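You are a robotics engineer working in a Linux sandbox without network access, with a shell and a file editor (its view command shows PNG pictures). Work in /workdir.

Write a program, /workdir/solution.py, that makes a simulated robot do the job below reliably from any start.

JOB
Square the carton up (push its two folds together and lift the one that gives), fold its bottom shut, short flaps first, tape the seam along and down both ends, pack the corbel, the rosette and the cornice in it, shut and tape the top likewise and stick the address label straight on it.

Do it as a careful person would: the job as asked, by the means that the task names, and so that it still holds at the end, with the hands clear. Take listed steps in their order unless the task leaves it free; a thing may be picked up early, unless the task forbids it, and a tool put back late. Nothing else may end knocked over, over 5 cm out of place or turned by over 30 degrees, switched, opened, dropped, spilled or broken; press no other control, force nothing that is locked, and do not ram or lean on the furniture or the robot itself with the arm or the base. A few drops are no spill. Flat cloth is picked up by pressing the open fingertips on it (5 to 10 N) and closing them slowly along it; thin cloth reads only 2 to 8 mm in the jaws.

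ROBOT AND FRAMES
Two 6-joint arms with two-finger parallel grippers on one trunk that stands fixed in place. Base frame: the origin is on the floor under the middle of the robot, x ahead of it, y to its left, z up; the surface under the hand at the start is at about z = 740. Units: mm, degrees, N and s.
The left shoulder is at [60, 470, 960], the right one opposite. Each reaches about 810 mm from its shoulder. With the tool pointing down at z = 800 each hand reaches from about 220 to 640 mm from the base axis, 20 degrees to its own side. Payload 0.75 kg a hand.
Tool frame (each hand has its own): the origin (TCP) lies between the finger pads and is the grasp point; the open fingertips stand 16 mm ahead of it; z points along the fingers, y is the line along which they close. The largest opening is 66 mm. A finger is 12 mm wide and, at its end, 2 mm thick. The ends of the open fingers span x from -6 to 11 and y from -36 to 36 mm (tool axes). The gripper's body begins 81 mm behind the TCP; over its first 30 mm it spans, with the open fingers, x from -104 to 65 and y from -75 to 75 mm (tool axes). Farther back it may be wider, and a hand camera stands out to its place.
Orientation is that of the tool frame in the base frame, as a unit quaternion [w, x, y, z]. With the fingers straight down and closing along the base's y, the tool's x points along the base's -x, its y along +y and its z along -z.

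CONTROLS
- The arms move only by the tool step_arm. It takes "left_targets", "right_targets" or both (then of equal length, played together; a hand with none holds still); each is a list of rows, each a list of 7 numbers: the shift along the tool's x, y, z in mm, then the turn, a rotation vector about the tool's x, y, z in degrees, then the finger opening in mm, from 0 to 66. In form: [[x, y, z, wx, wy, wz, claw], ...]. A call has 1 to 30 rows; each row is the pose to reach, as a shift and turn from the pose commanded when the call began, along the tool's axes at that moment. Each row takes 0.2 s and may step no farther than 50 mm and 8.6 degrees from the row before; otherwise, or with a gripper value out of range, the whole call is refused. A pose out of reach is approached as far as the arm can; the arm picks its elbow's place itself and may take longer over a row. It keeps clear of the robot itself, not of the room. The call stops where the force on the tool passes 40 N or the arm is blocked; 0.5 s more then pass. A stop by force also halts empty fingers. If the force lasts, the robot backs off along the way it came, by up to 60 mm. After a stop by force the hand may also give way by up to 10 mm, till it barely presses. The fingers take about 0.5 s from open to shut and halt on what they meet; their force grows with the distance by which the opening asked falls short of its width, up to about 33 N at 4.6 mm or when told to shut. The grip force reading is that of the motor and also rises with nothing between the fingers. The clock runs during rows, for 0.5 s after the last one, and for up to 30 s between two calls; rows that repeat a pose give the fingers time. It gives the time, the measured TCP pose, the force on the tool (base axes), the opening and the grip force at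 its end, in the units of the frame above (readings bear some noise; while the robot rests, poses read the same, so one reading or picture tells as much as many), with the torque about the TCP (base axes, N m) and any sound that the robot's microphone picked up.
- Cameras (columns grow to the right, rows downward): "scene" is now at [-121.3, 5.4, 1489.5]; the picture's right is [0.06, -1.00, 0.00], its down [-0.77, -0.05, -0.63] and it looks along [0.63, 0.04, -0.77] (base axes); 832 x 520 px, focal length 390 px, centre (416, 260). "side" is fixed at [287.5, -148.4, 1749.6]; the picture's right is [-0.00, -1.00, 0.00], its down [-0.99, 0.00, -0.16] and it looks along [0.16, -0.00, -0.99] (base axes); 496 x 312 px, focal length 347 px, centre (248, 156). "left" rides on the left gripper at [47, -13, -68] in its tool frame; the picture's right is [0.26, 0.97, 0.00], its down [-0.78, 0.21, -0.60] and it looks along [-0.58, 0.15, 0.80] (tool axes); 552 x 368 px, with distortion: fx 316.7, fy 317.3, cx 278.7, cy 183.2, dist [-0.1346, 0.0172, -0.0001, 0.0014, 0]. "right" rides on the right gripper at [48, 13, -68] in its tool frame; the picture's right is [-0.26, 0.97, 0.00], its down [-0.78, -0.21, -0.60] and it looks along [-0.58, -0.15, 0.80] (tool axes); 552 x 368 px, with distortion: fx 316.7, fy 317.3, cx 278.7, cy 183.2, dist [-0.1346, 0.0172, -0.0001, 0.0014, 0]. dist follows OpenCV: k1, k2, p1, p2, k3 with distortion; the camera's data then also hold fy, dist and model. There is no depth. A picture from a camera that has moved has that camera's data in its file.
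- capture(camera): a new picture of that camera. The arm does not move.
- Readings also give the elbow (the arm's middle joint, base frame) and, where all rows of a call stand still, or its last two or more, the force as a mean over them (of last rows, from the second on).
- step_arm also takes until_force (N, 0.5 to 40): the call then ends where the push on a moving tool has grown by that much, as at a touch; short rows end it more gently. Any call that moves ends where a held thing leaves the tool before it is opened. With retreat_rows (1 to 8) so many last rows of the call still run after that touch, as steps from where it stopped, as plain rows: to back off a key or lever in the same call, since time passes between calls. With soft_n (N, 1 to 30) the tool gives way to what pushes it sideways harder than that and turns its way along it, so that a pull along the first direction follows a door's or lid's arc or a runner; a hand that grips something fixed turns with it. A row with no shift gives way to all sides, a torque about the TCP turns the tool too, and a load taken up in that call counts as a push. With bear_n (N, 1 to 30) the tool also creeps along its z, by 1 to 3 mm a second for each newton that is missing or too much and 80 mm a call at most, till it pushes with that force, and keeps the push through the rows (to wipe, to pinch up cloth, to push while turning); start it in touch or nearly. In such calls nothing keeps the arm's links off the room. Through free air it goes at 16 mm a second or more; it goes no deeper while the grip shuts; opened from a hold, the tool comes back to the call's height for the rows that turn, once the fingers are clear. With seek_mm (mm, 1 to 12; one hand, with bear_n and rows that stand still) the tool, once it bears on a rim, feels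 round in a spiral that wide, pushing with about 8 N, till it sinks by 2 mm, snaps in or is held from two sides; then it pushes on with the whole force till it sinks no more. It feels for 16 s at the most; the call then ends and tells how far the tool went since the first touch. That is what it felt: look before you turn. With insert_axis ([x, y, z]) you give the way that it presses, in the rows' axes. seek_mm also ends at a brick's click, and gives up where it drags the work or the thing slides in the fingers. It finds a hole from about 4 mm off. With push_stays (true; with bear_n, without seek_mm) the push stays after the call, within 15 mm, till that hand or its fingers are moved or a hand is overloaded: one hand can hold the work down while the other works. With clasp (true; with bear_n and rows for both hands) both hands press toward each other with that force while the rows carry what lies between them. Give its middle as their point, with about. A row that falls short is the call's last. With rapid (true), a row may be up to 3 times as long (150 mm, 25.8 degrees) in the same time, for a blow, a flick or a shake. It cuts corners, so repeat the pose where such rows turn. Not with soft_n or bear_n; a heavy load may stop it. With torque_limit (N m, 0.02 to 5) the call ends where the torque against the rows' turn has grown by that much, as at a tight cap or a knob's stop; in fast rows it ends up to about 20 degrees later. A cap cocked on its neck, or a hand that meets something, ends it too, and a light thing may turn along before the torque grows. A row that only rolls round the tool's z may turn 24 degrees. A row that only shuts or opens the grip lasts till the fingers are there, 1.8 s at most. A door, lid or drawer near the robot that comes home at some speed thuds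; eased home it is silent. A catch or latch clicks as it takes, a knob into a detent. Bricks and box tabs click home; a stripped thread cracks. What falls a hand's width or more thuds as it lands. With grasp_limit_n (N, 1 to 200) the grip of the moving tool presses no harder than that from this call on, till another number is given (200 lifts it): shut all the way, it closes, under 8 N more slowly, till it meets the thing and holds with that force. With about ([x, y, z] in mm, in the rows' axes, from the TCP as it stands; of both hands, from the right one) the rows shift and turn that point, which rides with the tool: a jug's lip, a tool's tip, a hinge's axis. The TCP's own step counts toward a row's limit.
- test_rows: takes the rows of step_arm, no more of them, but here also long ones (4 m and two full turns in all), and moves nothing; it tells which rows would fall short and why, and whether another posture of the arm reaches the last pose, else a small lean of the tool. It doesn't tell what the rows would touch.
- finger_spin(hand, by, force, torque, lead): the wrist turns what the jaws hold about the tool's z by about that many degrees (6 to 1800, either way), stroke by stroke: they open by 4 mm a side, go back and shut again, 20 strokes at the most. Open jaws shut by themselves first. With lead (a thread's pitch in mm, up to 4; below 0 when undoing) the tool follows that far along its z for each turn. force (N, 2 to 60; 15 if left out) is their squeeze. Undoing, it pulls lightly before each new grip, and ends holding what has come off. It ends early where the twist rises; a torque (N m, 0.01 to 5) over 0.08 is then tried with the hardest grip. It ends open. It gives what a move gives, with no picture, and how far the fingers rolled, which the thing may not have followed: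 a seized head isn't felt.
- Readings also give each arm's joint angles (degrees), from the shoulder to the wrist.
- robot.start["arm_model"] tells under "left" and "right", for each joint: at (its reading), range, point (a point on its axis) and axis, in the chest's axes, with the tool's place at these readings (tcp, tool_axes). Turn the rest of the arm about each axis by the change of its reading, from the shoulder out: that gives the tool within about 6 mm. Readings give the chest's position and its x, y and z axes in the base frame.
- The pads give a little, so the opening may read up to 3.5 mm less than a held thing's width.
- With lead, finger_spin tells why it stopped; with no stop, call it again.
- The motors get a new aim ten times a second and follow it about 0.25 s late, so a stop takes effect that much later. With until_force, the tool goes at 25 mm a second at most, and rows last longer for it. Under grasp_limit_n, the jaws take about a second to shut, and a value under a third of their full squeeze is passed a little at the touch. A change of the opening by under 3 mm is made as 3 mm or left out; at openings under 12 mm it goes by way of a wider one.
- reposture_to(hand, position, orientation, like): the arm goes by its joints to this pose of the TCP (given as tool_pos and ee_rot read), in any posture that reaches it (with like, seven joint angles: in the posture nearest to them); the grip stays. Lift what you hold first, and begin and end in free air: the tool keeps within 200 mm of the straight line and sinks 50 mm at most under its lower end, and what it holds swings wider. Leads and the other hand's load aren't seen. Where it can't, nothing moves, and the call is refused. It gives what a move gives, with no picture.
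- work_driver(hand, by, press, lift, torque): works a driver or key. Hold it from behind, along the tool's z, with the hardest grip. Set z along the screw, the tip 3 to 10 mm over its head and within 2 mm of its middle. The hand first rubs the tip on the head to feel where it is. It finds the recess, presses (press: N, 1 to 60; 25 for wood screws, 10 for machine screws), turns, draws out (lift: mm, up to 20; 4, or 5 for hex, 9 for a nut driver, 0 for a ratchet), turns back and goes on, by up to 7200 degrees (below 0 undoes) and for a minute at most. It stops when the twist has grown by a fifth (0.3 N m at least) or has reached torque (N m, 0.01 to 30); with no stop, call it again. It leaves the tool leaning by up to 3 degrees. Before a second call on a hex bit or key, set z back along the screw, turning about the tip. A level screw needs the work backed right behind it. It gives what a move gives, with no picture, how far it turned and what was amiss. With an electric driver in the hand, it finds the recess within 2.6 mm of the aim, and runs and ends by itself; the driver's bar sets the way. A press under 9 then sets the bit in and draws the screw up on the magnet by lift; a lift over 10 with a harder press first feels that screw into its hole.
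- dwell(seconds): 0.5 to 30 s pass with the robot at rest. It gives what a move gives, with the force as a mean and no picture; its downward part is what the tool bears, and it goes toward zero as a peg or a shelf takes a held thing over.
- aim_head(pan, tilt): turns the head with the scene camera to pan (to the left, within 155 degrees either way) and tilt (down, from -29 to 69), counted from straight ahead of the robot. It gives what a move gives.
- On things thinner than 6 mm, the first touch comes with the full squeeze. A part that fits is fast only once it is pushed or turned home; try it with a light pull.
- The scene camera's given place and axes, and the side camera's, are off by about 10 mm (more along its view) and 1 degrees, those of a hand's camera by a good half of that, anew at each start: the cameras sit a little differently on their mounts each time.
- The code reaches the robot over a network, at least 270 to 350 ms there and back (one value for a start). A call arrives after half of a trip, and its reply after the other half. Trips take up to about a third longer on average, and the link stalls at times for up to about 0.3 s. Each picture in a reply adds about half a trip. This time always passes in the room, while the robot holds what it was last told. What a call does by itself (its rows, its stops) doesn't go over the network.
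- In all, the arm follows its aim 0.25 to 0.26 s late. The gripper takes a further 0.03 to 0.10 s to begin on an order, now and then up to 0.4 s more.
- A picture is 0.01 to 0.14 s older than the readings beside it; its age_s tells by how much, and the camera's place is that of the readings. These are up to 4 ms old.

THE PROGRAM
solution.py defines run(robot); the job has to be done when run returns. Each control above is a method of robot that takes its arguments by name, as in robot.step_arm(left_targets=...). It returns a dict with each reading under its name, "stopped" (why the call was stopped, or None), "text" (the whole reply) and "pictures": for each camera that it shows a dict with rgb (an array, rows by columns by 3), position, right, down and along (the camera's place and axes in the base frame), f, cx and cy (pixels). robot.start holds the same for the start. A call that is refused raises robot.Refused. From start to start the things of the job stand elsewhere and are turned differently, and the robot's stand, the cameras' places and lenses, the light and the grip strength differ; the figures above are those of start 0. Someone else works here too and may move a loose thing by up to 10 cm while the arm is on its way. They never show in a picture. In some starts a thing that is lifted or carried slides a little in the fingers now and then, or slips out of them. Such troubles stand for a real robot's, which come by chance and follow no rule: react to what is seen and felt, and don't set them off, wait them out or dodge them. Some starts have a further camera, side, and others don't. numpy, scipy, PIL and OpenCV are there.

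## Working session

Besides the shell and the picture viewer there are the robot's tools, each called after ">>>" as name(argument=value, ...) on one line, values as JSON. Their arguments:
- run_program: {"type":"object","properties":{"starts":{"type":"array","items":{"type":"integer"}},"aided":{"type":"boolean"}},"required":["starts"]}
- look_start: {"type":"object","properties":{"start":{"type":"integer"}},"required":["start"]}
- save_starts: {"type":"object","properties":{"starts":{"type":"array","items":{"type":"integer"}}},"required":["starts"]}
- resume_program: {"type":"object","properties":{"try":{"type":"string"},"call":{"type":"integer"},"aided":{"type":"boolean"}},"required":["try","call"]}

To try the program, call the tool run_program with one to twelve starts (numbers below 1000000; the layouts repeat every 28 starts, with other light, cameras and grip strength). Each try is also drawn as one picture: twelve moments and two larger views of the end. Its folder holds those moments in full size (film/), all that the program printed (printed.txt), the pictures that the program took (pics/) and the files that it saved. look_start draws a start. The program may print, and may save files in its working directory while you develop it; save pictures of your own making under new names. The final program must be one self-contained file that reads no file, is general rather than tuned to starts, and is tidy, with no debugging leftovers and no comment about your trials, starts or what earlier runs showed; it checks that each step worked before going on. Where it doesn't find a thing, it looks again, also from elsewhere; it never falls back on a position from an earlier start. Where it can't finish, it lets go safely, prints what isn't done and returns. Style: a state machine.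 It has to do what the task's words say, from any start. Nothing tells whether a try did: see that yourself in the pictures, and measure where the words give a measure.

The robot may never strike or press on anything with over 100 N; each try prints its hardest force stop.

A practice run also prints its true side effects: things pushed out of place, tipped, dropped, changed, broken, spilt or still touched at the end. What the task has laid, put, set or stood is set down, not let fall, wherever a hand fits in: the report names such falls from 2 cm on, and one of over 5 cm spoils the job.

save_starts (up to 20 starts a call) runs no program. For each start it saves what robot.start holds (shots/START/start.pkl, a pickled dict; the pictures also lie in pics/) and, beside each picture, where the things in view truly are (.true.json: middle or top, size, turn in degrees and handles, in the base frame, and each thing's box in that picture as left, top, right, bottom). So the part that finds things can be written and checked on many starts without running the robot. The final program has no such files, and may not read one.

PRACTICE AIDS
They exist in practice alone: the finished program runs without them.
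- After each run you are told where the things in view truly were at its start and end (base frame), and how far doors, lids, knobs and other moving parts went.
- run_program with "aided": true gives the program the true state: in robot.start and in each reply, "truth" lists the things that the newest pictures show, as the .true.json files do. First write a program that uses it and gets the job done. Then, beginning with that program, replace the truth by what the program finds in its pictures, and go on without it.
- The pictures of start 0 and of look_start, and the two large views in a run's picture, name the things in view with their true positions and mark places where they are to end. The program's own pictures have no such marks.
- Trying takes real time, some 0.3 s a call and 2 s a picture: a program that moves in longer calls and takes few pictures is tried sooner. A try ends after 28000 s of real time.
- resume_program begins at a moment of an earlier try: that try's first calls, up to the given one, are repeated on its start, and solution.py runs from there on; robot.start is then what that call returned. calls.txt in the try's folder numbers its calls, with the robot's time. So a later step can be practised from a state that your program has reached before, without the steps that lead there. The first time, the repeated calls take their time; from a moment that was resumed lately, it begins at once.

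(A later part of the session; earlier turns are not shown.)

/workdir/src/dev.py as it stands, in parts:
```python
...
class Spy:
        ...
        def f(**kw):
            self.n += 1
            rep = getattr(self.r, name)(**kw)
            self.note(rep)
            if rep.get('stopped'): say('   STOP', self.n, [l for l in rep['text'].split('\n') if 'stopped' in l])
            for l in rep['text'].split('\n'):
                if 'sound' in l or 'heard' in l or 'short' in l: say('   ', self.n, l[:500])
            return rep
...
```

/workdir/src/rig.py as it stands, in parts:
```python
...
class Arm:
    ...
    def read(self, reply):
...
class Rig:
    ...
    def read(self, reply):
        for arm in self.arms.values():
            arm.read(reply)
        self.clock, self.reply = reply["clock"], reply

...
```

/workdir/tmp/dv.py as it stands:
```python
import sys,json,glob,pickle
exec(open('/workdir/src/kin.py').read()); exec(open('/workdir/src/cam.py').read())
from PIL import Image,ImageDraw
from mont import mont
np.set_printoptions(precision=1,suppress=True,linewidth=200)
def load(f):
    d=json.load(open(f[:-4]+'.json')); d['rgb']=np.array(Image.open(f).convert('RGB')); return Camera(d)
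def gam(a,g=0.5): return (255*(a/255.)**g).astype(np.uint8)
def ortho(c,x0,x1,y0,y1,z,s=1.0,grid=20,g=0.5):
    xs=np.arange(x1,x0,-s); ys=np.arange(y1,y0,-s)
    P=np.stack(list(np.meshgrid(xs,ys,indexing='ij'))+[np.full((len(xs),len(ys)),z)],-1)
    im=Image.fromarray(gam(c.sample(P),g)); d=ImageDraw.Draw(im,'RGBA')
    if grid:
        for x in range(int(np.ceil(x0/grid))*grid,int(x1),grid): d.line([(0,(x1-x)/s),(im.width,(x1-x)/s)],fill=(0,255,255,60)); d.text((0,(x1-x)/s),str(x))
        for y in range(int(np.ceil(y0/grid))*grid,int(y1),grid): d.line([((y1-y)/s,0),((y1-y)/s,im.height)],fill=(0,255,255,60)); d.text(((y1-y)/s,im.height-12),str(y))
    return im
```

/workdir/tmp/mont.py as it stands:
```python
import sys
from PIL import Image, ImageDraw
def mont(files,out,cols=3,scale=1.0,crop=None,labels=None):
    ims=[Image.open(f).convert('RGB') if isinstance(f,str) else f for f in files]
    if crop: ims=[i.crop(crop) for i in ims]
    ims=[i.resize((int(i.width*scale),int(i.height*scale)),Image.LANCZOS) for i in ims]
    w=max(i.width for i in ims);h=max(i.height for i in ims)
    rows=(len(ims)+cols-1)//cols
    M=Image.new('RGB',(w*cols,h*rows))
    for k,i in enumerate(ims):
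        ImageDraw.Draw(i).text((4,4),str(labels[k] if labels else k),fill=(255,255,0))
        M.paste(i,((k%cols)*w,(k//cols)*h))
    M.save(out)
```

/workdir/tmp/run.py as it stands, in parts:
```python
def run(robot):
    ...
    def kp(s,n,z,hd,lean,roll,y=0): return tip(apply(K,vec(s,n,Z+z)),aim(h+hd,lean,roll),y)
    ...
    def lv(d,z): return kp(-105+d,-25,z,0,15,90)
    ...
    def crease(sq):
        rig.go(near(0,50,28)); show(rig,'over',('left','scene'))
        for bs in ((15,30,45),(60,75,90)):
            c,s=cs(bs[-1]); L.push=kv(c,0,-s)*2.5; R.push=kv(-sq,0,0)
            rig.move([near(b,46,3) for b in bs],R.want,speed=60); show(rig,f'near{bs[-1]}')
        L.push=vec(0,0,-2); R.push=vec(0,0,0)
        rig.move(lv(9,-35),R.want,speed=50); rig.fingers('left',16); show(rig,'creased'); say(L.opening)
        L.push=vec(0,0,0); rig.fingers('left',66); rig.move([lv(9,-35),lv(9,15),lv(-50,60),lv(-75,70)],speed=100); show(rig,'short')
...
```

```bash
cd /workdir && cat tmp/run.py; cat mk.sh v.sh; cat tmp/dry.py
```

```text
def run(robot):
    rig,x=resume(robot,'025','down'); L,R=rig.left,rig.right
    rig.go(rig.by_joints('left',tip([300,200,1060],aim(-60,20)),1),grips={'left':66})
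    h=-65; K=pose(vec(378,-85,740),turn(EZ,h)); Z=172
    def kp(s,n,z,hd,lean,roll,y=0): return tip(apply(K,vec(s,n,Z+z)),aim(h+hd,lean,roll),y)
    def kv(*a): return K[:3,:3]@vec(*a)
    def arc(b,r,off):
        c,s=cs(b); return r*s-off*c, r*c+off*s
    def hold(a,up): c,s=cs(a); return kp(76.5*c,76.5*s,-10+up,a,0,-90)
    rig.go(right=[shifted(R.want,vec(0,0,12)),hold(90,12)],speed=60); rig.move(right=hold(90,-1),speed=30)
    def lv(d,z): return kp(-105+d,-25,z,0,15,90)
    def near(b,r,off):
        d,z=arc(b,r,off); return lv(d-34,z-13)
    def crease(sq):
        rig.go(near(0,50,28)); show(rig,'over',('left','scene'))
        for bs in ((15,30,45),(60,75,90)):
            c,s=cs(bs[-1]); L.push=kv(c,0,-s)*2.5; R.push=kv(-sq,0,0)
            rig.move([near(b,46,3) for b in bs],R.want,speed=60); show(rig,f'near{bs[-1]}')
        L.push=vec(0,0,-2); R.push=vec(0,0,0)
        rig.move(lv(9,-35),R.want,speed=50); rig.fingers('left',16); show(rig,'creased'); say(L.opening)
        L.push=vec(0,0,0); rig.fingers('left',66); rig.move([lv(9,-35),lv(9,15),lv(-50,60),lv(-75,70)],speed=100); show(rig,'short')
    rig.go(rig.by_joints('left',near(0,70,45)))
    crease(2)
    rig.go(right=[hold(90,12)]+[hold(a,12) for a in np.linspace(90,-90,25)[1:]],speed=120); rig.move(right=hold(-90,-1),speed=30); show(rig,'turned')
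    crease(1)
    mark(rig,'short',K=K,h=h)
    def ll(n,z,s=-60): return kp(s,n,z,0,32,0)
    def first(b,r,off):
        d,z=arc(b,r,off); return ll(75-d,z)
    rig.go(rig.by_joints('left',ll(115,70,-150)),grips={'left':0})
    rig.go(first(0,55,35)); show(rig,'first0')
    for bs in ((0,15,30),(45,60),(75,90)):
        c,s=cs(bs[1]); L.push=kv(0,-c,-s)*2.8
        rig.move([first(b,48,3+5*cs(b)[0]) for b in bs],speed=60); show(rig,f'first{bs[-1]}')
    L.push=vec(0,0,-10); rig.move(L.want,hold=2); show(rig,'press',('left','scene'))
    mark(rig,'first',K=K,h=h)
    R.push=vec(0,0,0); rig.fingers('right',50)
    def rv(n,z,s=60): return kp(s,n,z,-90,0,-90)
    def second(b,r,off):
        d,z=arc(b,r,off); return rv(-75+d+25,z)
    rig.move(right=[rv(-76,50,40),second(0,52,12)],speed=80)
    for bs in ((15,30),(45,60),(75,90)):
        c,s=cs(bs[1]); R.push=kv(0,c,-s)*2.8
        rig.move(right=[second(b,50,3) for b in bs],speed=60); show(rig,f'second{bs[1]}')
    R.push=vec(0,0,-8); rig.move(right=R.want,hold=2)
    L.push=vec(0,0,0); rig.move(ll(15,18),speed=60); rig.go(ll(0,15),grips={'left':56}); L.push=vec(0,0,-10); rig.move(ll(0,3),speed=30,hold=1)
    R.push=vec(0,0,0)
    rig.go(right=shifted(R.want,kv(30,0,60))); rig.go(right=rig.by_joints('right',tip([400,-400,1000],aim(10,0))))
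    show(rig,'shut',('left','scene'))
    mark(rig,'shut')
#!/bin/bash
# experiment build: library + stdin
cd /workdir; cat src/kin.py src/cam.py src/rig.py src/dev.py - > solution.py; python3 -m py_compile solution.py
#!/bin/bash
# v.sh [pattern] [cols] [scale] [first] [last] [crop]: log and montage of the newest run
cd /workdir/tmp; R=${RUN:-$(ls -d ../runs/* | tail -1)}; [ -z "$Q" ] && { cat $R/log.txt | cut -c1-${W:-260}; tail -5 $R/printed.txt; }
python3 - "$R" "$@" <<'P'
import sys,glob,os
from dv import *
a=sys.argv[1:]+[None]*6
fs=[f for f in sorted(glob.glob(f'{a[0]}/pics/*{a[1] or ""}*.png')) if not os.path.basename(f).startswith('000')][int(a[4] or 0):int(a[5] or 999)]
ims=[]
for f in fs:
    im=Image.fromarray(gam(np.array(Image.open(f).convert('RGB')),0.7))
    if 'scene' in f: im=im.crop(eval(a[6]) if a[6] else (170,60,670,400))
    elif 'side' not in f: im=im.rotate(180)
    ims.append(im)
if ims: mont(ims,'m1.png',int(a[2] or 4),float(a[3] or 0.8),labels=[os.path.basename(f)[:-4] for f in fs])
P
"""dry.py RUN MARK : kinematic dry run of solution.py (reach, singularities, hand-hand / table / plate clearance)."""
import sys, pickle, glob, os, runpy
sys.path.insert(0,'/workdir/tmp')
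from geo import *
import geo
os.chdir('/workdir/tmp')
S=runpy.run_path('/workdir/solution.py')
class Fake:
    class Refused(Exception): pass
    def __init__(s,q,told,op,truth):
        s.q,s.told,s.op,s.truth,s.n,s.t=q,told,op,truth,0,0.0
        s.start=s.rep()
    def rep(s):
        r=dict(clock=s.t,stopped=None,text='',truth=s.truth)
        for h in s.q:
            T=forward(h,s.q[h])[0]
            r.update({h+'_tool_pos':T[:3,3],h+'_ee_rot':quat(T[:3,:3]),h+'_joint angles':np.insert(s.q[h],2,0),h+'_ft_force':np.zeros(3),h+'_moment':np.zeros(3),h+'_opening':s.op[h],h+'_grasp_force':0})
        return r
    def step_arm(s,left_targets=None,right_targets=None,**kw):
        s.n+=1; rows={h:r for h,r in (('left',left_targets),('right',right_targets)) if r}
        base=dict(s.told); worst={}
        def note(k,v,txt):
            if k not in worst or v<worst[k][0]: worst[k]=(v,txt)
        N=len(next(iter(rows.values())))
        for i in range(N):
            for h,r in rows.items():
                T=base[h]@pose(r[i][:3],from_rotvec(r[i][3:6])); s.told[h]=T; s.op[h]=r[i][6]
                qc=inverse(h,T,s.q[h])
                if qc is None: note(h+'reach',0,f'{h} UNREACHABLE {T[:3,3]}'); continue
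                a=ARMS.get(h); q=qc-(a.lead(qc) if a is not None else 0)
                if abs(q[4])<12: note(h+'q5',abs(q[4]),f'{h} q5 {q}')
                if np.abs(q-s.q[h]).max()>22: note(h+'dq',-np.abs(q-s.q[h]).max(),f'{h} jump {s.q[h]}->{q}')
                if margin(qc)<3: note(h+'m',margin(qc),f'{h} margin {qc}')
                s.q[h]=q
            if i%3==0 or i==N-1:
                B={h:hand_boxes(forward(h,s.q[h])[0],s.op[h],h,s.q[h]) for h in s.q}
                if np.linalg.norm(s.told['left'][:3,3]-s.told['right'][:3,3])<450:
                    c=clear(B['left'],B['right'])
                    if c[0]<15: note('hh',c[0],f'hands {c}')
                for h in rows:
                    if s.told[h][2,3]<960:
                        c=clear([b for b in B[h] if not b[2].startswith('fing') and b[2]!='upper'],[TABLE,PLATE])
                        if c[0]<12: note(h+'tb',c[0],f'{h} {c}')
        s.t+=0.2*N+0.9
        for v,txt in worst.values(): print(f'  call {s.n}:',txt)
        return s.rep()
    def dwell(s,seconds): s.n+=1; s.t+=seconds; return s.rep()
    def aim_head(s,**k): s.n+=1; return s.rep()
    def capture(s,camera):
        s.n+=1; return dict(s.rep(),pictures={camera:dict(rgb=np.zeros((2,2,3),np.uint8),right=EX,down=EY,along=EZ,position=EX,f=1,cx=1,cy=1)})
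ARMS={}
G=S['run'].__globals__
_init=G['Rig'].__init__
def init(self,robot):
    _init(self,robot); ARMS.update(self.arms)
G['Rig'].__init__=init
def say(*a):
    if os.environ.get('V'): print(*a)
G['say']=say
def show(rig,tag,cams=()): print(f'{rig.robot.r.n} {tag}',rig.left.q,rig.right.q)
G['show']=show
n,arms,truth,extra=pickle.load(open(glob.glob(f'/workdir/runs/{sys.argv[1]}*/mark_{sys.argv[2]}.pkl')[0],'rb'))
F=Fake({h:a['q'].copy() for h,a in arms.items()},{h:a['told'].copy() for h,a in arms.items()},{h:a['opening'] for h,a in arms.items()},list(truth.values()))
try: S['run'](F)
except G['Trouble'] as e:
    import traceback; print('TROUBLE',e,[f.lineno-open('/workdir/solution.py').read().split('\n').index('def run(robot):') for f in traceback.extract_tb(e.__traceback__) if f.name=='run'],{h:a.q_want for h,a in ARMS.items()})
print('time',round(F.t))
```

```bash
cd /workdir && python3 - <<'E'
s=open('tmp/run.py').read()
s=s.replace("def lv(d,z): return kp(-105+d,-25,z,0,15,90)","N=[-25]\n    def lv(d,z): return kp(-105+d,N[0],z,0,15,90)")
s=s.replace("    crease(1)\n","    N[0]=15; crease(1)\n")
open('tmp/run.py','w').write(s)
E
./mk.sh < tmp/run.py && python3 tmp/dry.py 025 down
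```

```text
  call 1: left q5 [ 36.9 -16.9 113.2 -89.4   2.5  74.1]
6 over [ 61.   13.2  92.5   1.2  59.4 -94.4] [ 47.1  50.5  37.2  -0.   92.3 -67.9]
  call 7: hands (12, 'cam', 'mount')
7 near45 [ 61.5  24.9  77.5   1.   62.6 -93.8] [ 47.1  50.5  37.2  -0.   92.3 -67.9]
  call 8: hands (12, 'cam', 'mount')
8 near90 [ 61.6  29.6  76.    1.   59.4 -93.8] [ 47.1  50.5  37.2  -0.   92.3 -67.9]
  call 9: hands (13, 'cam', 'mount')
10 creased [ 61.6  30.6  79.3   1.1  55.1 -93.9] [ 47.1  50.5  37.2  -0.   92.3 -67.9]
  call 12: hands (13, 'cam', 'mount')
12 short [ 60.9   9.3  91.4   1.2  64.3 -94.5] [ 47.1  50.5  37.2  -0.   92.3 -67.9]
15 turned [ 60.9   9.3  91.4   1.2  64.3 -94.5] [ 54.8  18.5  92.8  -0.   68.7 119.8]
16 over [  55.6   14.    91.3    2.8   59.9 -100.5] [ 54.8  18.5  92.8  -0.   68.7 119.8]
17 near45 [ 56.7  25.8  76.2   2.4  63.2 -99.1] [ 54.8  18.5  92.8  -0.   68.7 119.8]
18 near90 [ 57.   30.4  74.6   2.4  60.1 -98.9] [ 54.8  18.5  92.8  -0.   68.7 119.8]
20 creased [ 57.   31.4  78.    2.5  55.8 -99.2] [ 54.8  18.5  92.8  -0.   68.7 119.8]
22 short [  55.3   10.2   90.2    2.8   64.8 -100.6] [ 54.8  18.5  92.8  -0.   68.7 119.8]
25 first0 [ 45.5  28.2  70.6  13.1  51.4 -24.9] [ 54.8  18.5  92.8  -0.   68.7 119.8]
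26 first30 [ 51.5  25.5  77.    9.8  46.7 -18.2] [ 54.8  18.5  92.8  -0.   68.7 119.8]
27 first60 [ 54.   25.4  80.3   8.5  43.  -15.6] [ 54.8  18.5  92.8  -0.   68.7 119.8]
28 first90 [ 55.1  26.7  83.4   8.4  38.6 -15. ] [ 54.8  18.5  92.8  -0.   68.7 119.8]
29 press [ 55.1  26.7  83.5   8.3  38.7 -15. ] [ 54.8  18.5  92.8  -0.   68.7 119.8]
33 second30 [ 55.1  26.7  83.5   8.3  38.7 -15. ] [ 45.1  19.1  80.7  -0.   80.2 110.1]
34 second60 [ 55.1  26.7  83.5   8.3  38.7 -15. ] [ 44.2  23.4  77.4   0.   79.2 109.2]
35 second90 [ 55.1  26.7  83.5   8.3  38.7 -15. ] [ 43.9  26.   78.    0.   76.  108.9]
41 shut [ 58.4  26.   84.7   5.7  37.8 -10.1] [ 11.6  -1.8 100.6  -0.   81.2   1.6]
time 95
```

>>> resume_program(try="runs/025_start15", call=109, aided=true)

```text
start 15: the program ran to its end; ended at 315 s after 85 calls; force stops 0; side effects: sample carton back bottom is still touched; sample carton front bottom is still touched; picture: runs/033_start15/film.png
truly, at the start (base frame, mm): corbel middle [631.0, -51.0, 765.0], turned -94.0 degrees; carton inside top [398.0, -140.0, 818.0], turned -90.0 degrees; rosette middle [560.0, 111.0, 751.0], turned -10.0 degrees; cornice middle [644.0, -221.0, 757.0], turned -154.0 degrees; address label middle [635.0, -365.0, 815.0], turned -90.0 degrees; mould stock middle [485.0, 760.0, 811.0], turned -90.0 degrees; mould slipper middle [405.0, 560.0, 800.0], turned -90.0 degrees; zinc cornice profile middle [485.0, 820.0, 794.0], turned -90.0 degrees; carton back bottom flap middle [354.0, -290.0, 751.0], turned to 0.0 degrees (shut 90.0, open 0.0); carton back wall middle [440.0, -290.0, 751.0], turned to 178.0 degrees (shut 90.0, open 0.0); packing piece middle [420.0, 880.0, 805.0], turned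 -90.0 degrees; carton back top flap middle [526.0, -290.0, 751.0], turned to 0.0 degrees (shut 90.0, open 0.0); red tape gun middle [449.0, -521.0, 769.0], turned 2.0 degrees; carton front bottom flap middle [354.0, -140.0, 742.0], turned to 0.0 degrees (shut 90.0, open 0.0); red pillar middle [455.0, 360.0, 784.0], turned -90.0 degrees; carton left bottom flap middle [358.0, -110.0, 748.0], turned to 0.0 degrees (shut 90.0, open 0.0)
truly, at the end (base frame, mm): carton middle [459.0, -62.0, 864.0], turned 113.0 degrees; corbel middle [631.0, -51.0, 765.0], turned -94.0 degrees; carton inside top [389.0, -92.0, 906.0], turned 113.0 degrees; rosette middle [560.0, 111.0, 751.0], turned -10.0 degrees; cornice middle [644.0, -221.0, 757.0], turned -154.0 degrees; address label middle [635.0, -365.0, 815.0], turned -90.0 degrees; carton right bottom flap middle [359.0, -26.0, 904.0], turned to 96.4 degrees (shut 90.0, open 0.0); carton right wall middle [346.0, 9.0, 864.0], turned to 87.4 degrees (shut 90.0, open 0.0); carton back bottom flap middle [351.0, -101.0, 912.0], turned to 90.5 degrees (shut 90.0, open 0.0); carton front bottom flap middle [424.0, -77.0, 912.0], turned to 90.4 degrees (shut 90.0, open 0.0); carton back wall middle [315.0, -116.0, 864.0], turned to 92.6 degrees (shut 90.0, open 0.0); carton left bottom flap middle [416.0, -152.0, 907.0], turned to 91.8 degrees (shut 90.0, open 0.0); carton right top flap middle [346.0, 9.0, 781.0], turned to -0.0 degrees (shut 90.0, open 0.0); carton back top flap middle [315.0, -116.0, 778.0], turned to -0.3 degrees (shut 90.0, open 0.0); carton front top flap middle [458.0, -63.0, 778.0], turned to 2.4 degrees (shut 90.0, open 0.0); carton left wall middle [429.0, -188.0, 864.0], turned to 87.4 degrees (shut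 90.0, open 0.0)
truly, parts that move: carton back bottom flap turns from 90 (shut) to 0 (open) degrees: 0 at the start, -2.7 to 90.5 on the way, 90.5 at the end; carton back wall turns from 90 (shut) to 0 (open) degrees: 178 at the start, 89 to 178 on the way, 92.6 at the end; carton back top flap turns from 90 (shut) to 0 (open) degrees: 0 at the start, -0.4 to 3.6 on the way, -0.3 at the end; carton front bottom flap turns from 90 (shut) to 0 (open) degrees: 0 at the start, -3.5 to 90.4 on the way, 90.4 at the end; carton left bottom flap turns from 90 (shut) to 0 (open) degrees: 0 at the start, 0 to 162.9 on the way, 91.8 at the end; carton right bottom flap turns from 90 (shut) to 0 (open) degrees: -0 at the start, -0 to 160 on the way, 96.4 at the end; carton right wall turns from 90 (shut) to 0 (open) degrees: 82.3 at the start, 82 to 91 on the way, 87.4 at the end; carton left wall turns from 90 (shut) to 0 (open) degrees: 82.3 at the start, 82 to 91 on the way, 87.4 at the end
```

```bash
cd /workdir && ./v.sh "" 5 0.62 0 40 "(250,100,620,380)"
```

```text
#127 over: c[300, -94, 864] y-66.0 t89 L=82 B=98 R=82 b[39 -0 -4 0 ] t[0 -0 0? 0 ]  | l e[-2  0 -1] F[ 2 -4 -3] r e[0 1 4] F[ 9 10  1]
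#129 near45: c[298, -103, 864] y-65.0 t90 L=86 B=94 R=86 b[57 -0 -2 0 ] t[0 -0 0? 0 ]  | l e[ 0 -1 -3] F[-8 13 -1] r e[-6  4  3] F[14 15  2]
#131 near90: c[299, -106, 864] y-65.0 t90 L=87 B=93 R=87 b[89 -0 -2 0 ] t[0 -0? 1 0 ]  | l e[-1  2 -3] F[ 2 -2  8] r e[-6  5  3] F[12 13  1]
   STOP 133 ['stopped in row 2 (left hand): the held thing left the tool; the commanded pose is now the measured one']
#134 creased: c[311, -125, 864] y-64.0 t90 L=91 B=89 R=91 b[163 -0 -1 0 ] t[0 -0? 0 0 ]  | l e[0 0 0] F[-2  4  0] r e[0 0 0] F[-3 -3 -1]
14.8
#137 short: c[305, -112, 864] y-65.0 t90 L=87 B=93 R=87 b[130 -0 -1 0 ] t[0 -0 0? 0 ]  | l e[ 0 -3 -4] F[  5 -11   0] r e[0 0 0] F[-2 -2  0]
#142 turned: c[452, -55, 865] y114.0 t90 L=87 B=93 R=87 b[129 -0 -1 0 ] t[0 -0 0? -0 ]  | l e[ 0 -1 -4] F[ 3 -5 -1] r e[0 5 4] F[0 1 7]
#147 over: c[451, -53, 865] y114.0 t90 L=87 B=93 R=87 b[128 -0 -1 0 ] t[0 -0 0? -0 ]  | l e[ 1 -1  1] F[  7 -10  -1] r e[-1  6  3] F[-1  1  6]
#149 near45: c[455, -60, 864] y112.0 t90 L=87 B=93 R=87 b[128 44 -1 0 ] t[0 -0 0? 0 ]  | l e[ 2 -1 -1] F[-8 14  0] r e[2 4 2] F[1 1 8]
#151 near90: c[455, -60, 864] y112.0 t90 L=87 B=93 R=87 b[117 81 -1 -3 ] t[0? -0 1 0 ]  | l e[2 0 3] F[-2  6 13] r e[2 3 2] F[ 2 -1  6]
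   STOP 153 ['stopped in row 2 (left hand): the held thing left the tool; the commanded pose is now the measured one']
#154 creased: c[459, -64, 864] y112.0 t90 L=87 B=93 R=87 b[92 160 -1 -2 ] t[0? -0 1 0 ]  | l e[0 0 0] F[ 2 -2  1] r e[0 0 0] F[1 2 1]
16.6
#157 short: c[458, -64, 864] y112.0 t90 L=87 B=93 R=87 b[92 97 -1 -2 ] t[0 -0 1? 0 ]  | l e[ 2 -4  1] F[  7 -10   1] r e[0 0 0] F[1 0 1]
MARK short call 158
#163 first0: c[458, -64, 864] y112.0 t90 L=87 B=93 R=87 b[92 97 -1 -2 ] t[0 -0 1? 0 ]  | l e[ 0 -1  0] F[ 2 -2  3] r e[0 0 0] F[2 1 0]
#165 first30: c[457, -63, 865] y113.0 t90 L=87 B=93 R=87 b[92 97 28 -1 ] t[0 -0 1? 1 ]  | l e[12  8 -2] F[14 -6  3] r e[-2 -1  0] F[-3 -5  2]
#167 first60: c[456, -63, 864] y113.0 t90 L=87 B=93 R=87 b[92 97 46 -1 ] t[0 -0 1? 2 ]  | l e[21 13  3] F[11 -4  8] r e[-2 -1  0] F[-3 -4  1]
#169 first90: c[456, -62, 864] y113.0 t90 L=87 B=93 R=87 b[92 96 88 -1 ] t[0? -0 0 2 ]  | l e[20 11  2] F[ 5  1 10] r e[-2 -1  0] F[-2 -3  1]
#172 press: c[456, -62, 864] y113.0 t90 L=87 B=93 R=87 b[92 96 90 -1 ] t[0? -0 0 2 ]  | l e[18 10  0] F[ 4  2 25] r e[-2 -1  0] F[-3 -4  0]
MARK first call 173
#177 second30: c[458, -62, 864] y113.0 t90 L=87 B=93 R=87 b[92 96 90 25 ] t[0 -0 2 4? ]  | l e[20 11  0] F[ 0  6 20] r e[-1  3 -1] F[-13 -11   1]
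#179 second60: c[458, -62, 864] y113.0 t90 L=87 B=93 R=87 b[92 96 90 58 ] t[0 -0 2 4? ]  | l e[20 11  0] F[ 1  7 21] r e[-1  3 -2] F[-8 -8  5]
#181 second90: c[457, -62, 864] y113.0 t90 L=87 B=93 R=87 b[92 96 90 89 ] t[0 -0 1 4? ]  | l e[19 10  0] F[ 0  7 22] r e[-1  3 -2] F[-2 -3  9]
#193 shut: c[459, -62, 864] y113.0 t90 L=87 B=93 R=87 b[92 96 90 90 ] t[0? -0 2 -0 ]  | l e[ 0  3 -1] F[-4  7 26] r e[ 0 -2  0] F[ 0 -2  2]
MARK shut call 194
```

View /workdir/tmp/m1.png

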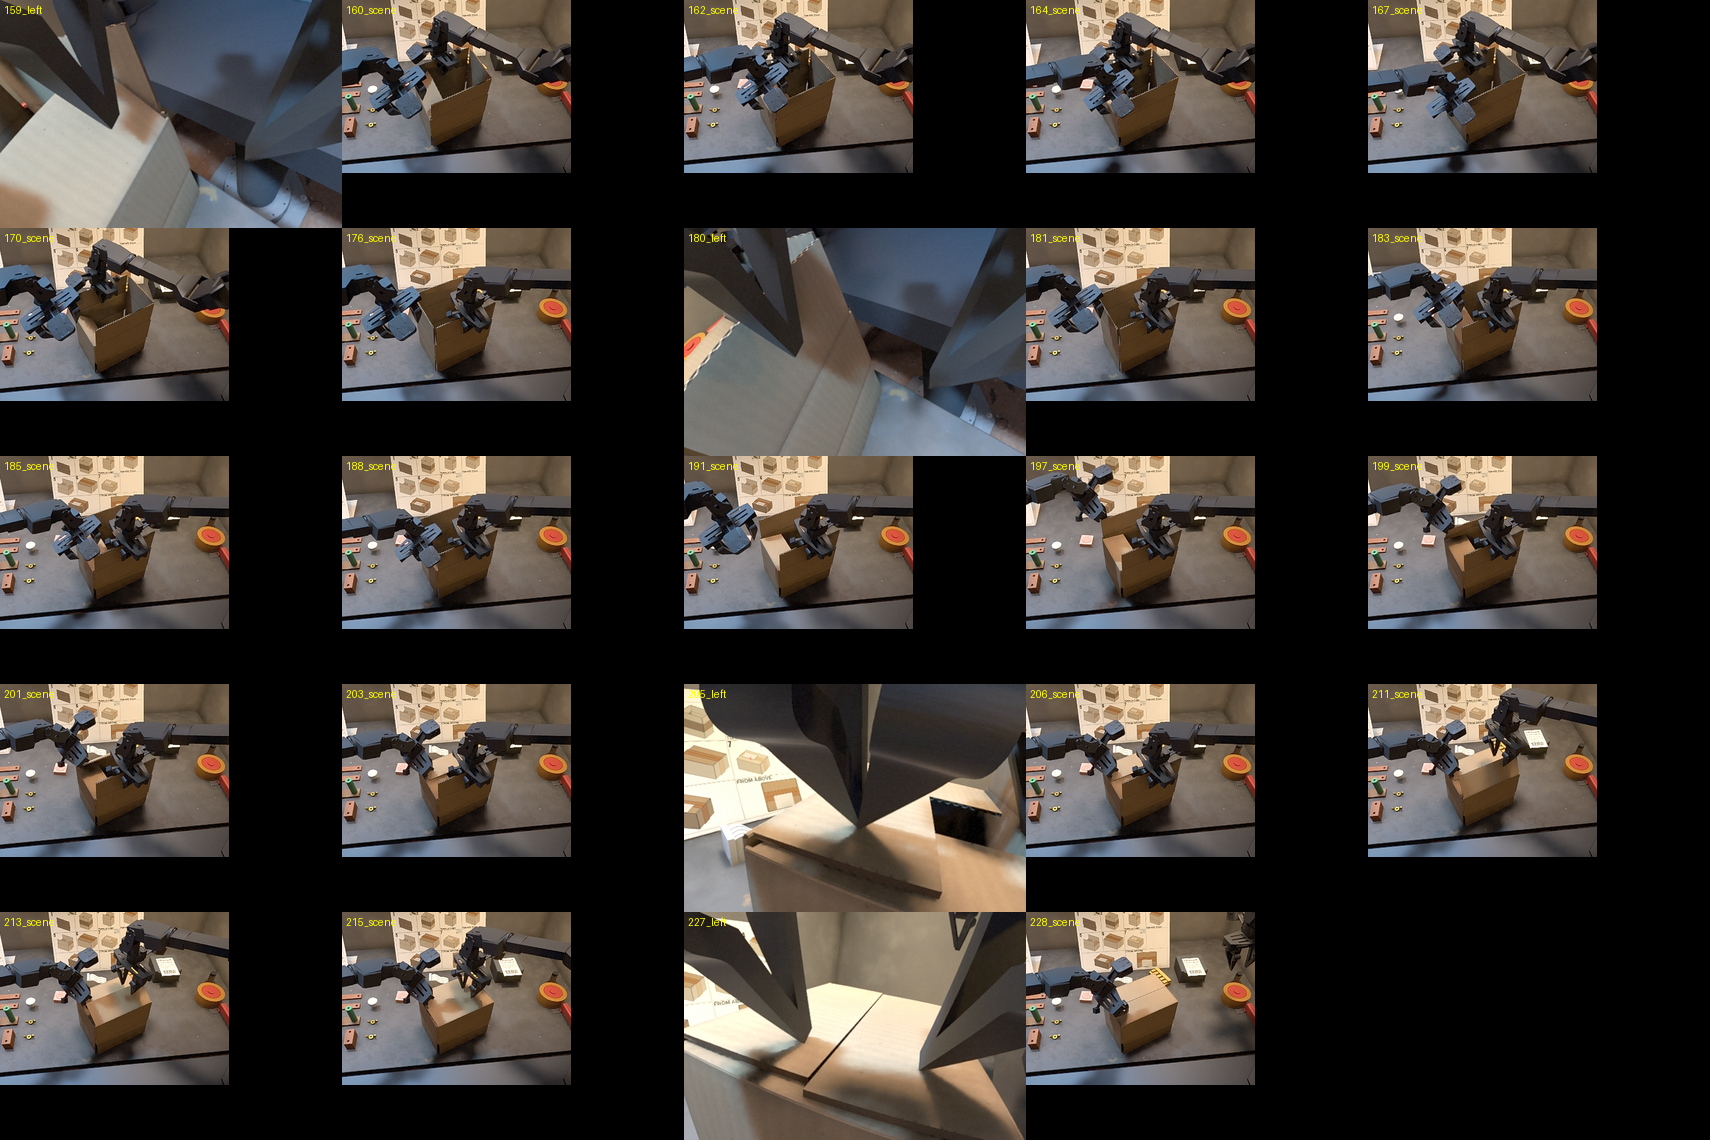

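```bash
cd /workdir
cp tmp/run.py tmp/run033.py; cat tmp/dv.py; cat tmp/geo.py; python3 - <<'E'
import json
d=json.load(open('/workdir/shots/15/pics/000_scene.true.json'))
for t in (d if isinstance(d,list) else d.get('things',d)):
    if 'gun' in t['name'] or 'tape' in t['name']: print(t)
E
ls runs/*/pics/*right* | head -50
```

```text
import sys,json,glob,pickle
exec(open('/workdir/src/kin.py').read()); exec(open('/workdir/src/cam.py').read())
from PIL import Image,ImageDraw
from mont import mont
np.set_printoptions(precision=1,suppress=True,linewidth=200)
def load(f):
    d=json.load(open(f[:-4]+'.json')); d['rgb']=np.array(Image.open(f).convert('RGB')); return Camera(d)
def gam(a,g=0.5): return (255*(a/255.)**g).astype(np.uint8)
def ortho(c,x0,x1,y0,y1,z,s=1.0,grid=20,g=0.5):
    xs=np.arange(x1,x0,-s); ys=np.arange(y1,y0,-s)
    P=np.stack(list(np.meshgrid(xs,ys,indexing='ij'))+[np.full((len(xs),len(ys)),z)],-1)
    im=Image.fromarray(gam(c.sample(P),g)); d=ImageDraw.Draw(im,'RGBA')
    if grid:
        for x in range(int(np.ceil(x0/grid))*grid,int(x1),grid): d.line([(0,(x1-x)/s),(im.width,(x1-x)/s)],fill=(0,255,255,60)); d.text((0,(x1-x)/s),str(x))
        for y in range(int(np.ceil(y0/grid))*grid,int(y1),grid): d.line([((y1-y)/s,0),((y1-y)/s,im.height)],fill=(0,255,255,60)); d.text(((y1-y)/s,im.height-12),str(y))
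    return im
exec(open('/workdir/src/kin.py').read())
np.set_printoptions(precision=0, suppress=True, linewidth=200)
def cs(a): return math.cos(math.radians(a)), math.sin(math.radians(a))
def tip(p,R,y=0.0): return pose(np.asarray(p,float)-16*R[:,2]-y*R[:,1],R)
def box(T,x,y,z,name=''):
    lo=np.array([x[0],y[0],z[0]],float);hi=np.array([x[1],y[1],z[1]],float)
    return (T@pose((lo+hi)/2),(hi-lo)/2,name)
def hand_boxes(T,op,hand=None,q=None,fingers=True):
    B=[box(T,(-22,22),(-75,75),(-135,-81),'rail'),box(T,(-70,-20),(-20,20),(-150,-113),'brack'),box(T,(-104,-66),(-24,24),(-137,-98),'mount'),box(T,(20,65),(-28,28),(-100,-58),'cam'),box(T,(-32,32),(-32,32),(-225,-135),'wrist')]
    if fingers:
      for sg in (1,-1):
        for z0 in range(0,96,16):
            w=min(6+0.3*(z0+8),27); t=2+0.27*(z0+8)
            B.append(box(T,(-w,w),sorted((sg*op/2,sg*(op/2+t))),(16-z0-16,16-z0),f'fing{z0}'))
    if q is not None:
        _,P,_=forward(hand,q)
        for a,b,nm,r in ((P[2],P[3],'fore',30),(P[0],P[2],'upper',35)):
            z=unit(b-a);x=unit(np.cross(z,EZ+0.01));B.append(box(pose(a,np.c_[x,np.cross(z,x),z]),(-r,r),(-r,r),(0,np.linalg.norm(b-a)),nm))
    return B
def pts(b,step=8):
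    T,h,_=b
    g=[np.linspace(-v,v,max(2,int(2*v/step)+1)) for v in h]
    P=np.stack(np.meshgrid(*g,indexing='ij'),-1).reshape(-1,3)
    P=P[(np.abs(np.abs(P)-h)<1e-6).any(1)]
    return apply(T,P)
def sdf(b,P):
    d=np.abs(apply(inv(b[0]),P))-b[1]
    return np.linalg.norm(np.maximum(d,0),axis=1)+np.minimum(d.max(1),0)
def clear(A,B):
    best=(999,'','')
    for a in A:
        P=None
        for b in B:
            if np.linalg.norm(a[0][:3,3]-b[0][:3,3])-np.linalg.norm(a[1])-np.linalg.norm(b[1])>best[0]: continue
            if P is None: P=pts(a)
            d=min(sdf(b,P).min(),sdf(a,pts(b)).min())
            if d<best[0]: best=(int(round(d)),a[2],b[2])
    return best
def carton(K,Z,near=0,far=0,plus=0,minus=0):
    B={'body':box(K,(-108,108),(-78,78),(0,Z-4),'body')}
    for nm,hd,d,w,zz,b in (('far',0,105,72,Z-4,far),('near',180,105,72,Z-4,near),('plus',90,75,105,Z,plus),('minus',-90,75,105,Z,minus)):
        H=K@pose(vec(0,0,0),turn(EZ,hd))@pose(vec(d,0,zz),turn(EY,-b))
        B[nm]=box(H,(0,3),(-w,w),(0,76),nm)
    return B
TABLE=box(np.eye(4),(150,900),(-700,900),(700,740),'table'); PLATE=box(np.eye(4),(-100,190),(-700,700),(790,833),'plate')
{'name': 'red tape gun', 'centre': [449.0, -521.0, 769.0], 'size': [307.0, 125.0, 58.0], 'yaw': 2.0, 'tilt': 0, 'foot_top_z': [740.0, 798.0], 'handles': [[356.0, -542.0, 769.0]], 'box': [636, 252, 719, 370]}
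runs/003_start0/pics/000_right.json
runs/003_start0/pics/000_right.png
runs/003_start0/pics/003_right.json
runs/003_start0/pics/003_right.png
runs/003_start0/pics/008_right.json
runs/003_start0/pics/008_right.png
runs/003_start0/pics/011_right.json
runs/003_start0/pics/011_right.png
runs/003_start0/pics/013_right.json
runs/003_start0/pics/013_right.png
runs/003_start0/pics/016_right.json
runs/003_start0/pics/016_right.png
runs/004_start0/pics/000_right.json
runs/004_start0/pics/000_right.png
runs/004_start0/pics/003_right.json
runs/004_start0/pics/003_right.png
runs/004_start0/pics/006_right.json
runs/004_start0/pics/006_right.png
runs/004_start0/pics/008_right.json
runs/004_start0/pics/008_right.png
runs/004_start0/pics/012_right.json
runs/004_start0/pics/012_right.png
runs/004_start0/pics/015_right.json
runs/004_start0/pics/015_right.png
runs/004_start0/pics/018_right.json
runs/004_start0/pics/018_right.png
runs/004_start0/pics/020_right.json
runs/004_start0/pics/020_right.png
runs/004_start0/pics/022_right.json
runs/004_start0/pics/022_right.png
runs/004_start0/pics/025_right.json
runs/004_start0/pics/025_right.png
runs/005_start0/pics/000_right.json
runs/005_start0/pics/000_right.png
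runs/006_start6/pics/000_right.json
runs/006_start6/pics/000_right.png
runs/006_start6/pics/016_right.json
runs/006_start6/pics/016_right.png
runs/006_start6/pics/023_right.json
runs/006_start6/pics/023_right.png
runs/007_start6/pics/000_right.json
runs/007_start6/pics/000_right.png
runs/007_start6/pics/021_right.json
runs/007_start6/pics/021_right.png
runs/007_start6/pics/026_right.json
runs/007_start6/pics/026_right.png
runs/009_start6/pics/000_right.json
runs/009_start6/pics/000_right.png
runs/010_start15/pics/000_right.json
runs/010_start15/pics/000_right.png
```

View /workdir/runs/033_start15/film.png

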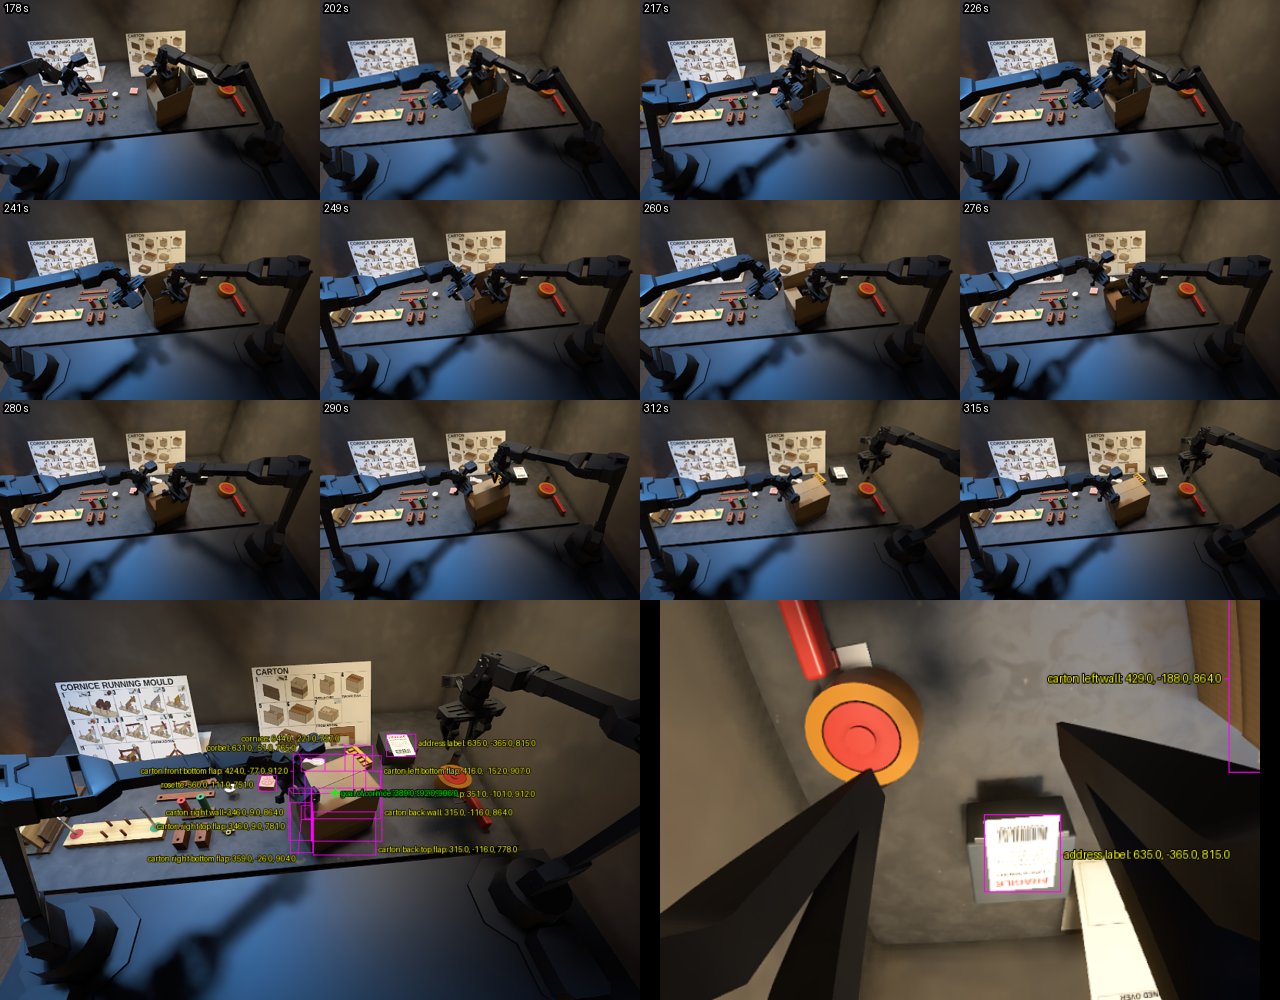

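```bash
cd /workdir/tmp && python3 - <<'E'
from dv import *
fs=sorted(glob.glob('../runs/004_start0/pics/0*_right.png'))[1:]+sorted(glob.glob('../runs/003_start0/pics/0*_right.png'))[1:]
ims=[Image.fromarray(gam(np.array(Image.open(f).convert('RGB')),0.6)).rotate(180) for f in fs]
mont(ims,'m1.png',4,0.8,labels=[f[8:11]+f[-14:-10] for f in fs])
E
```

```text
(no output)
```

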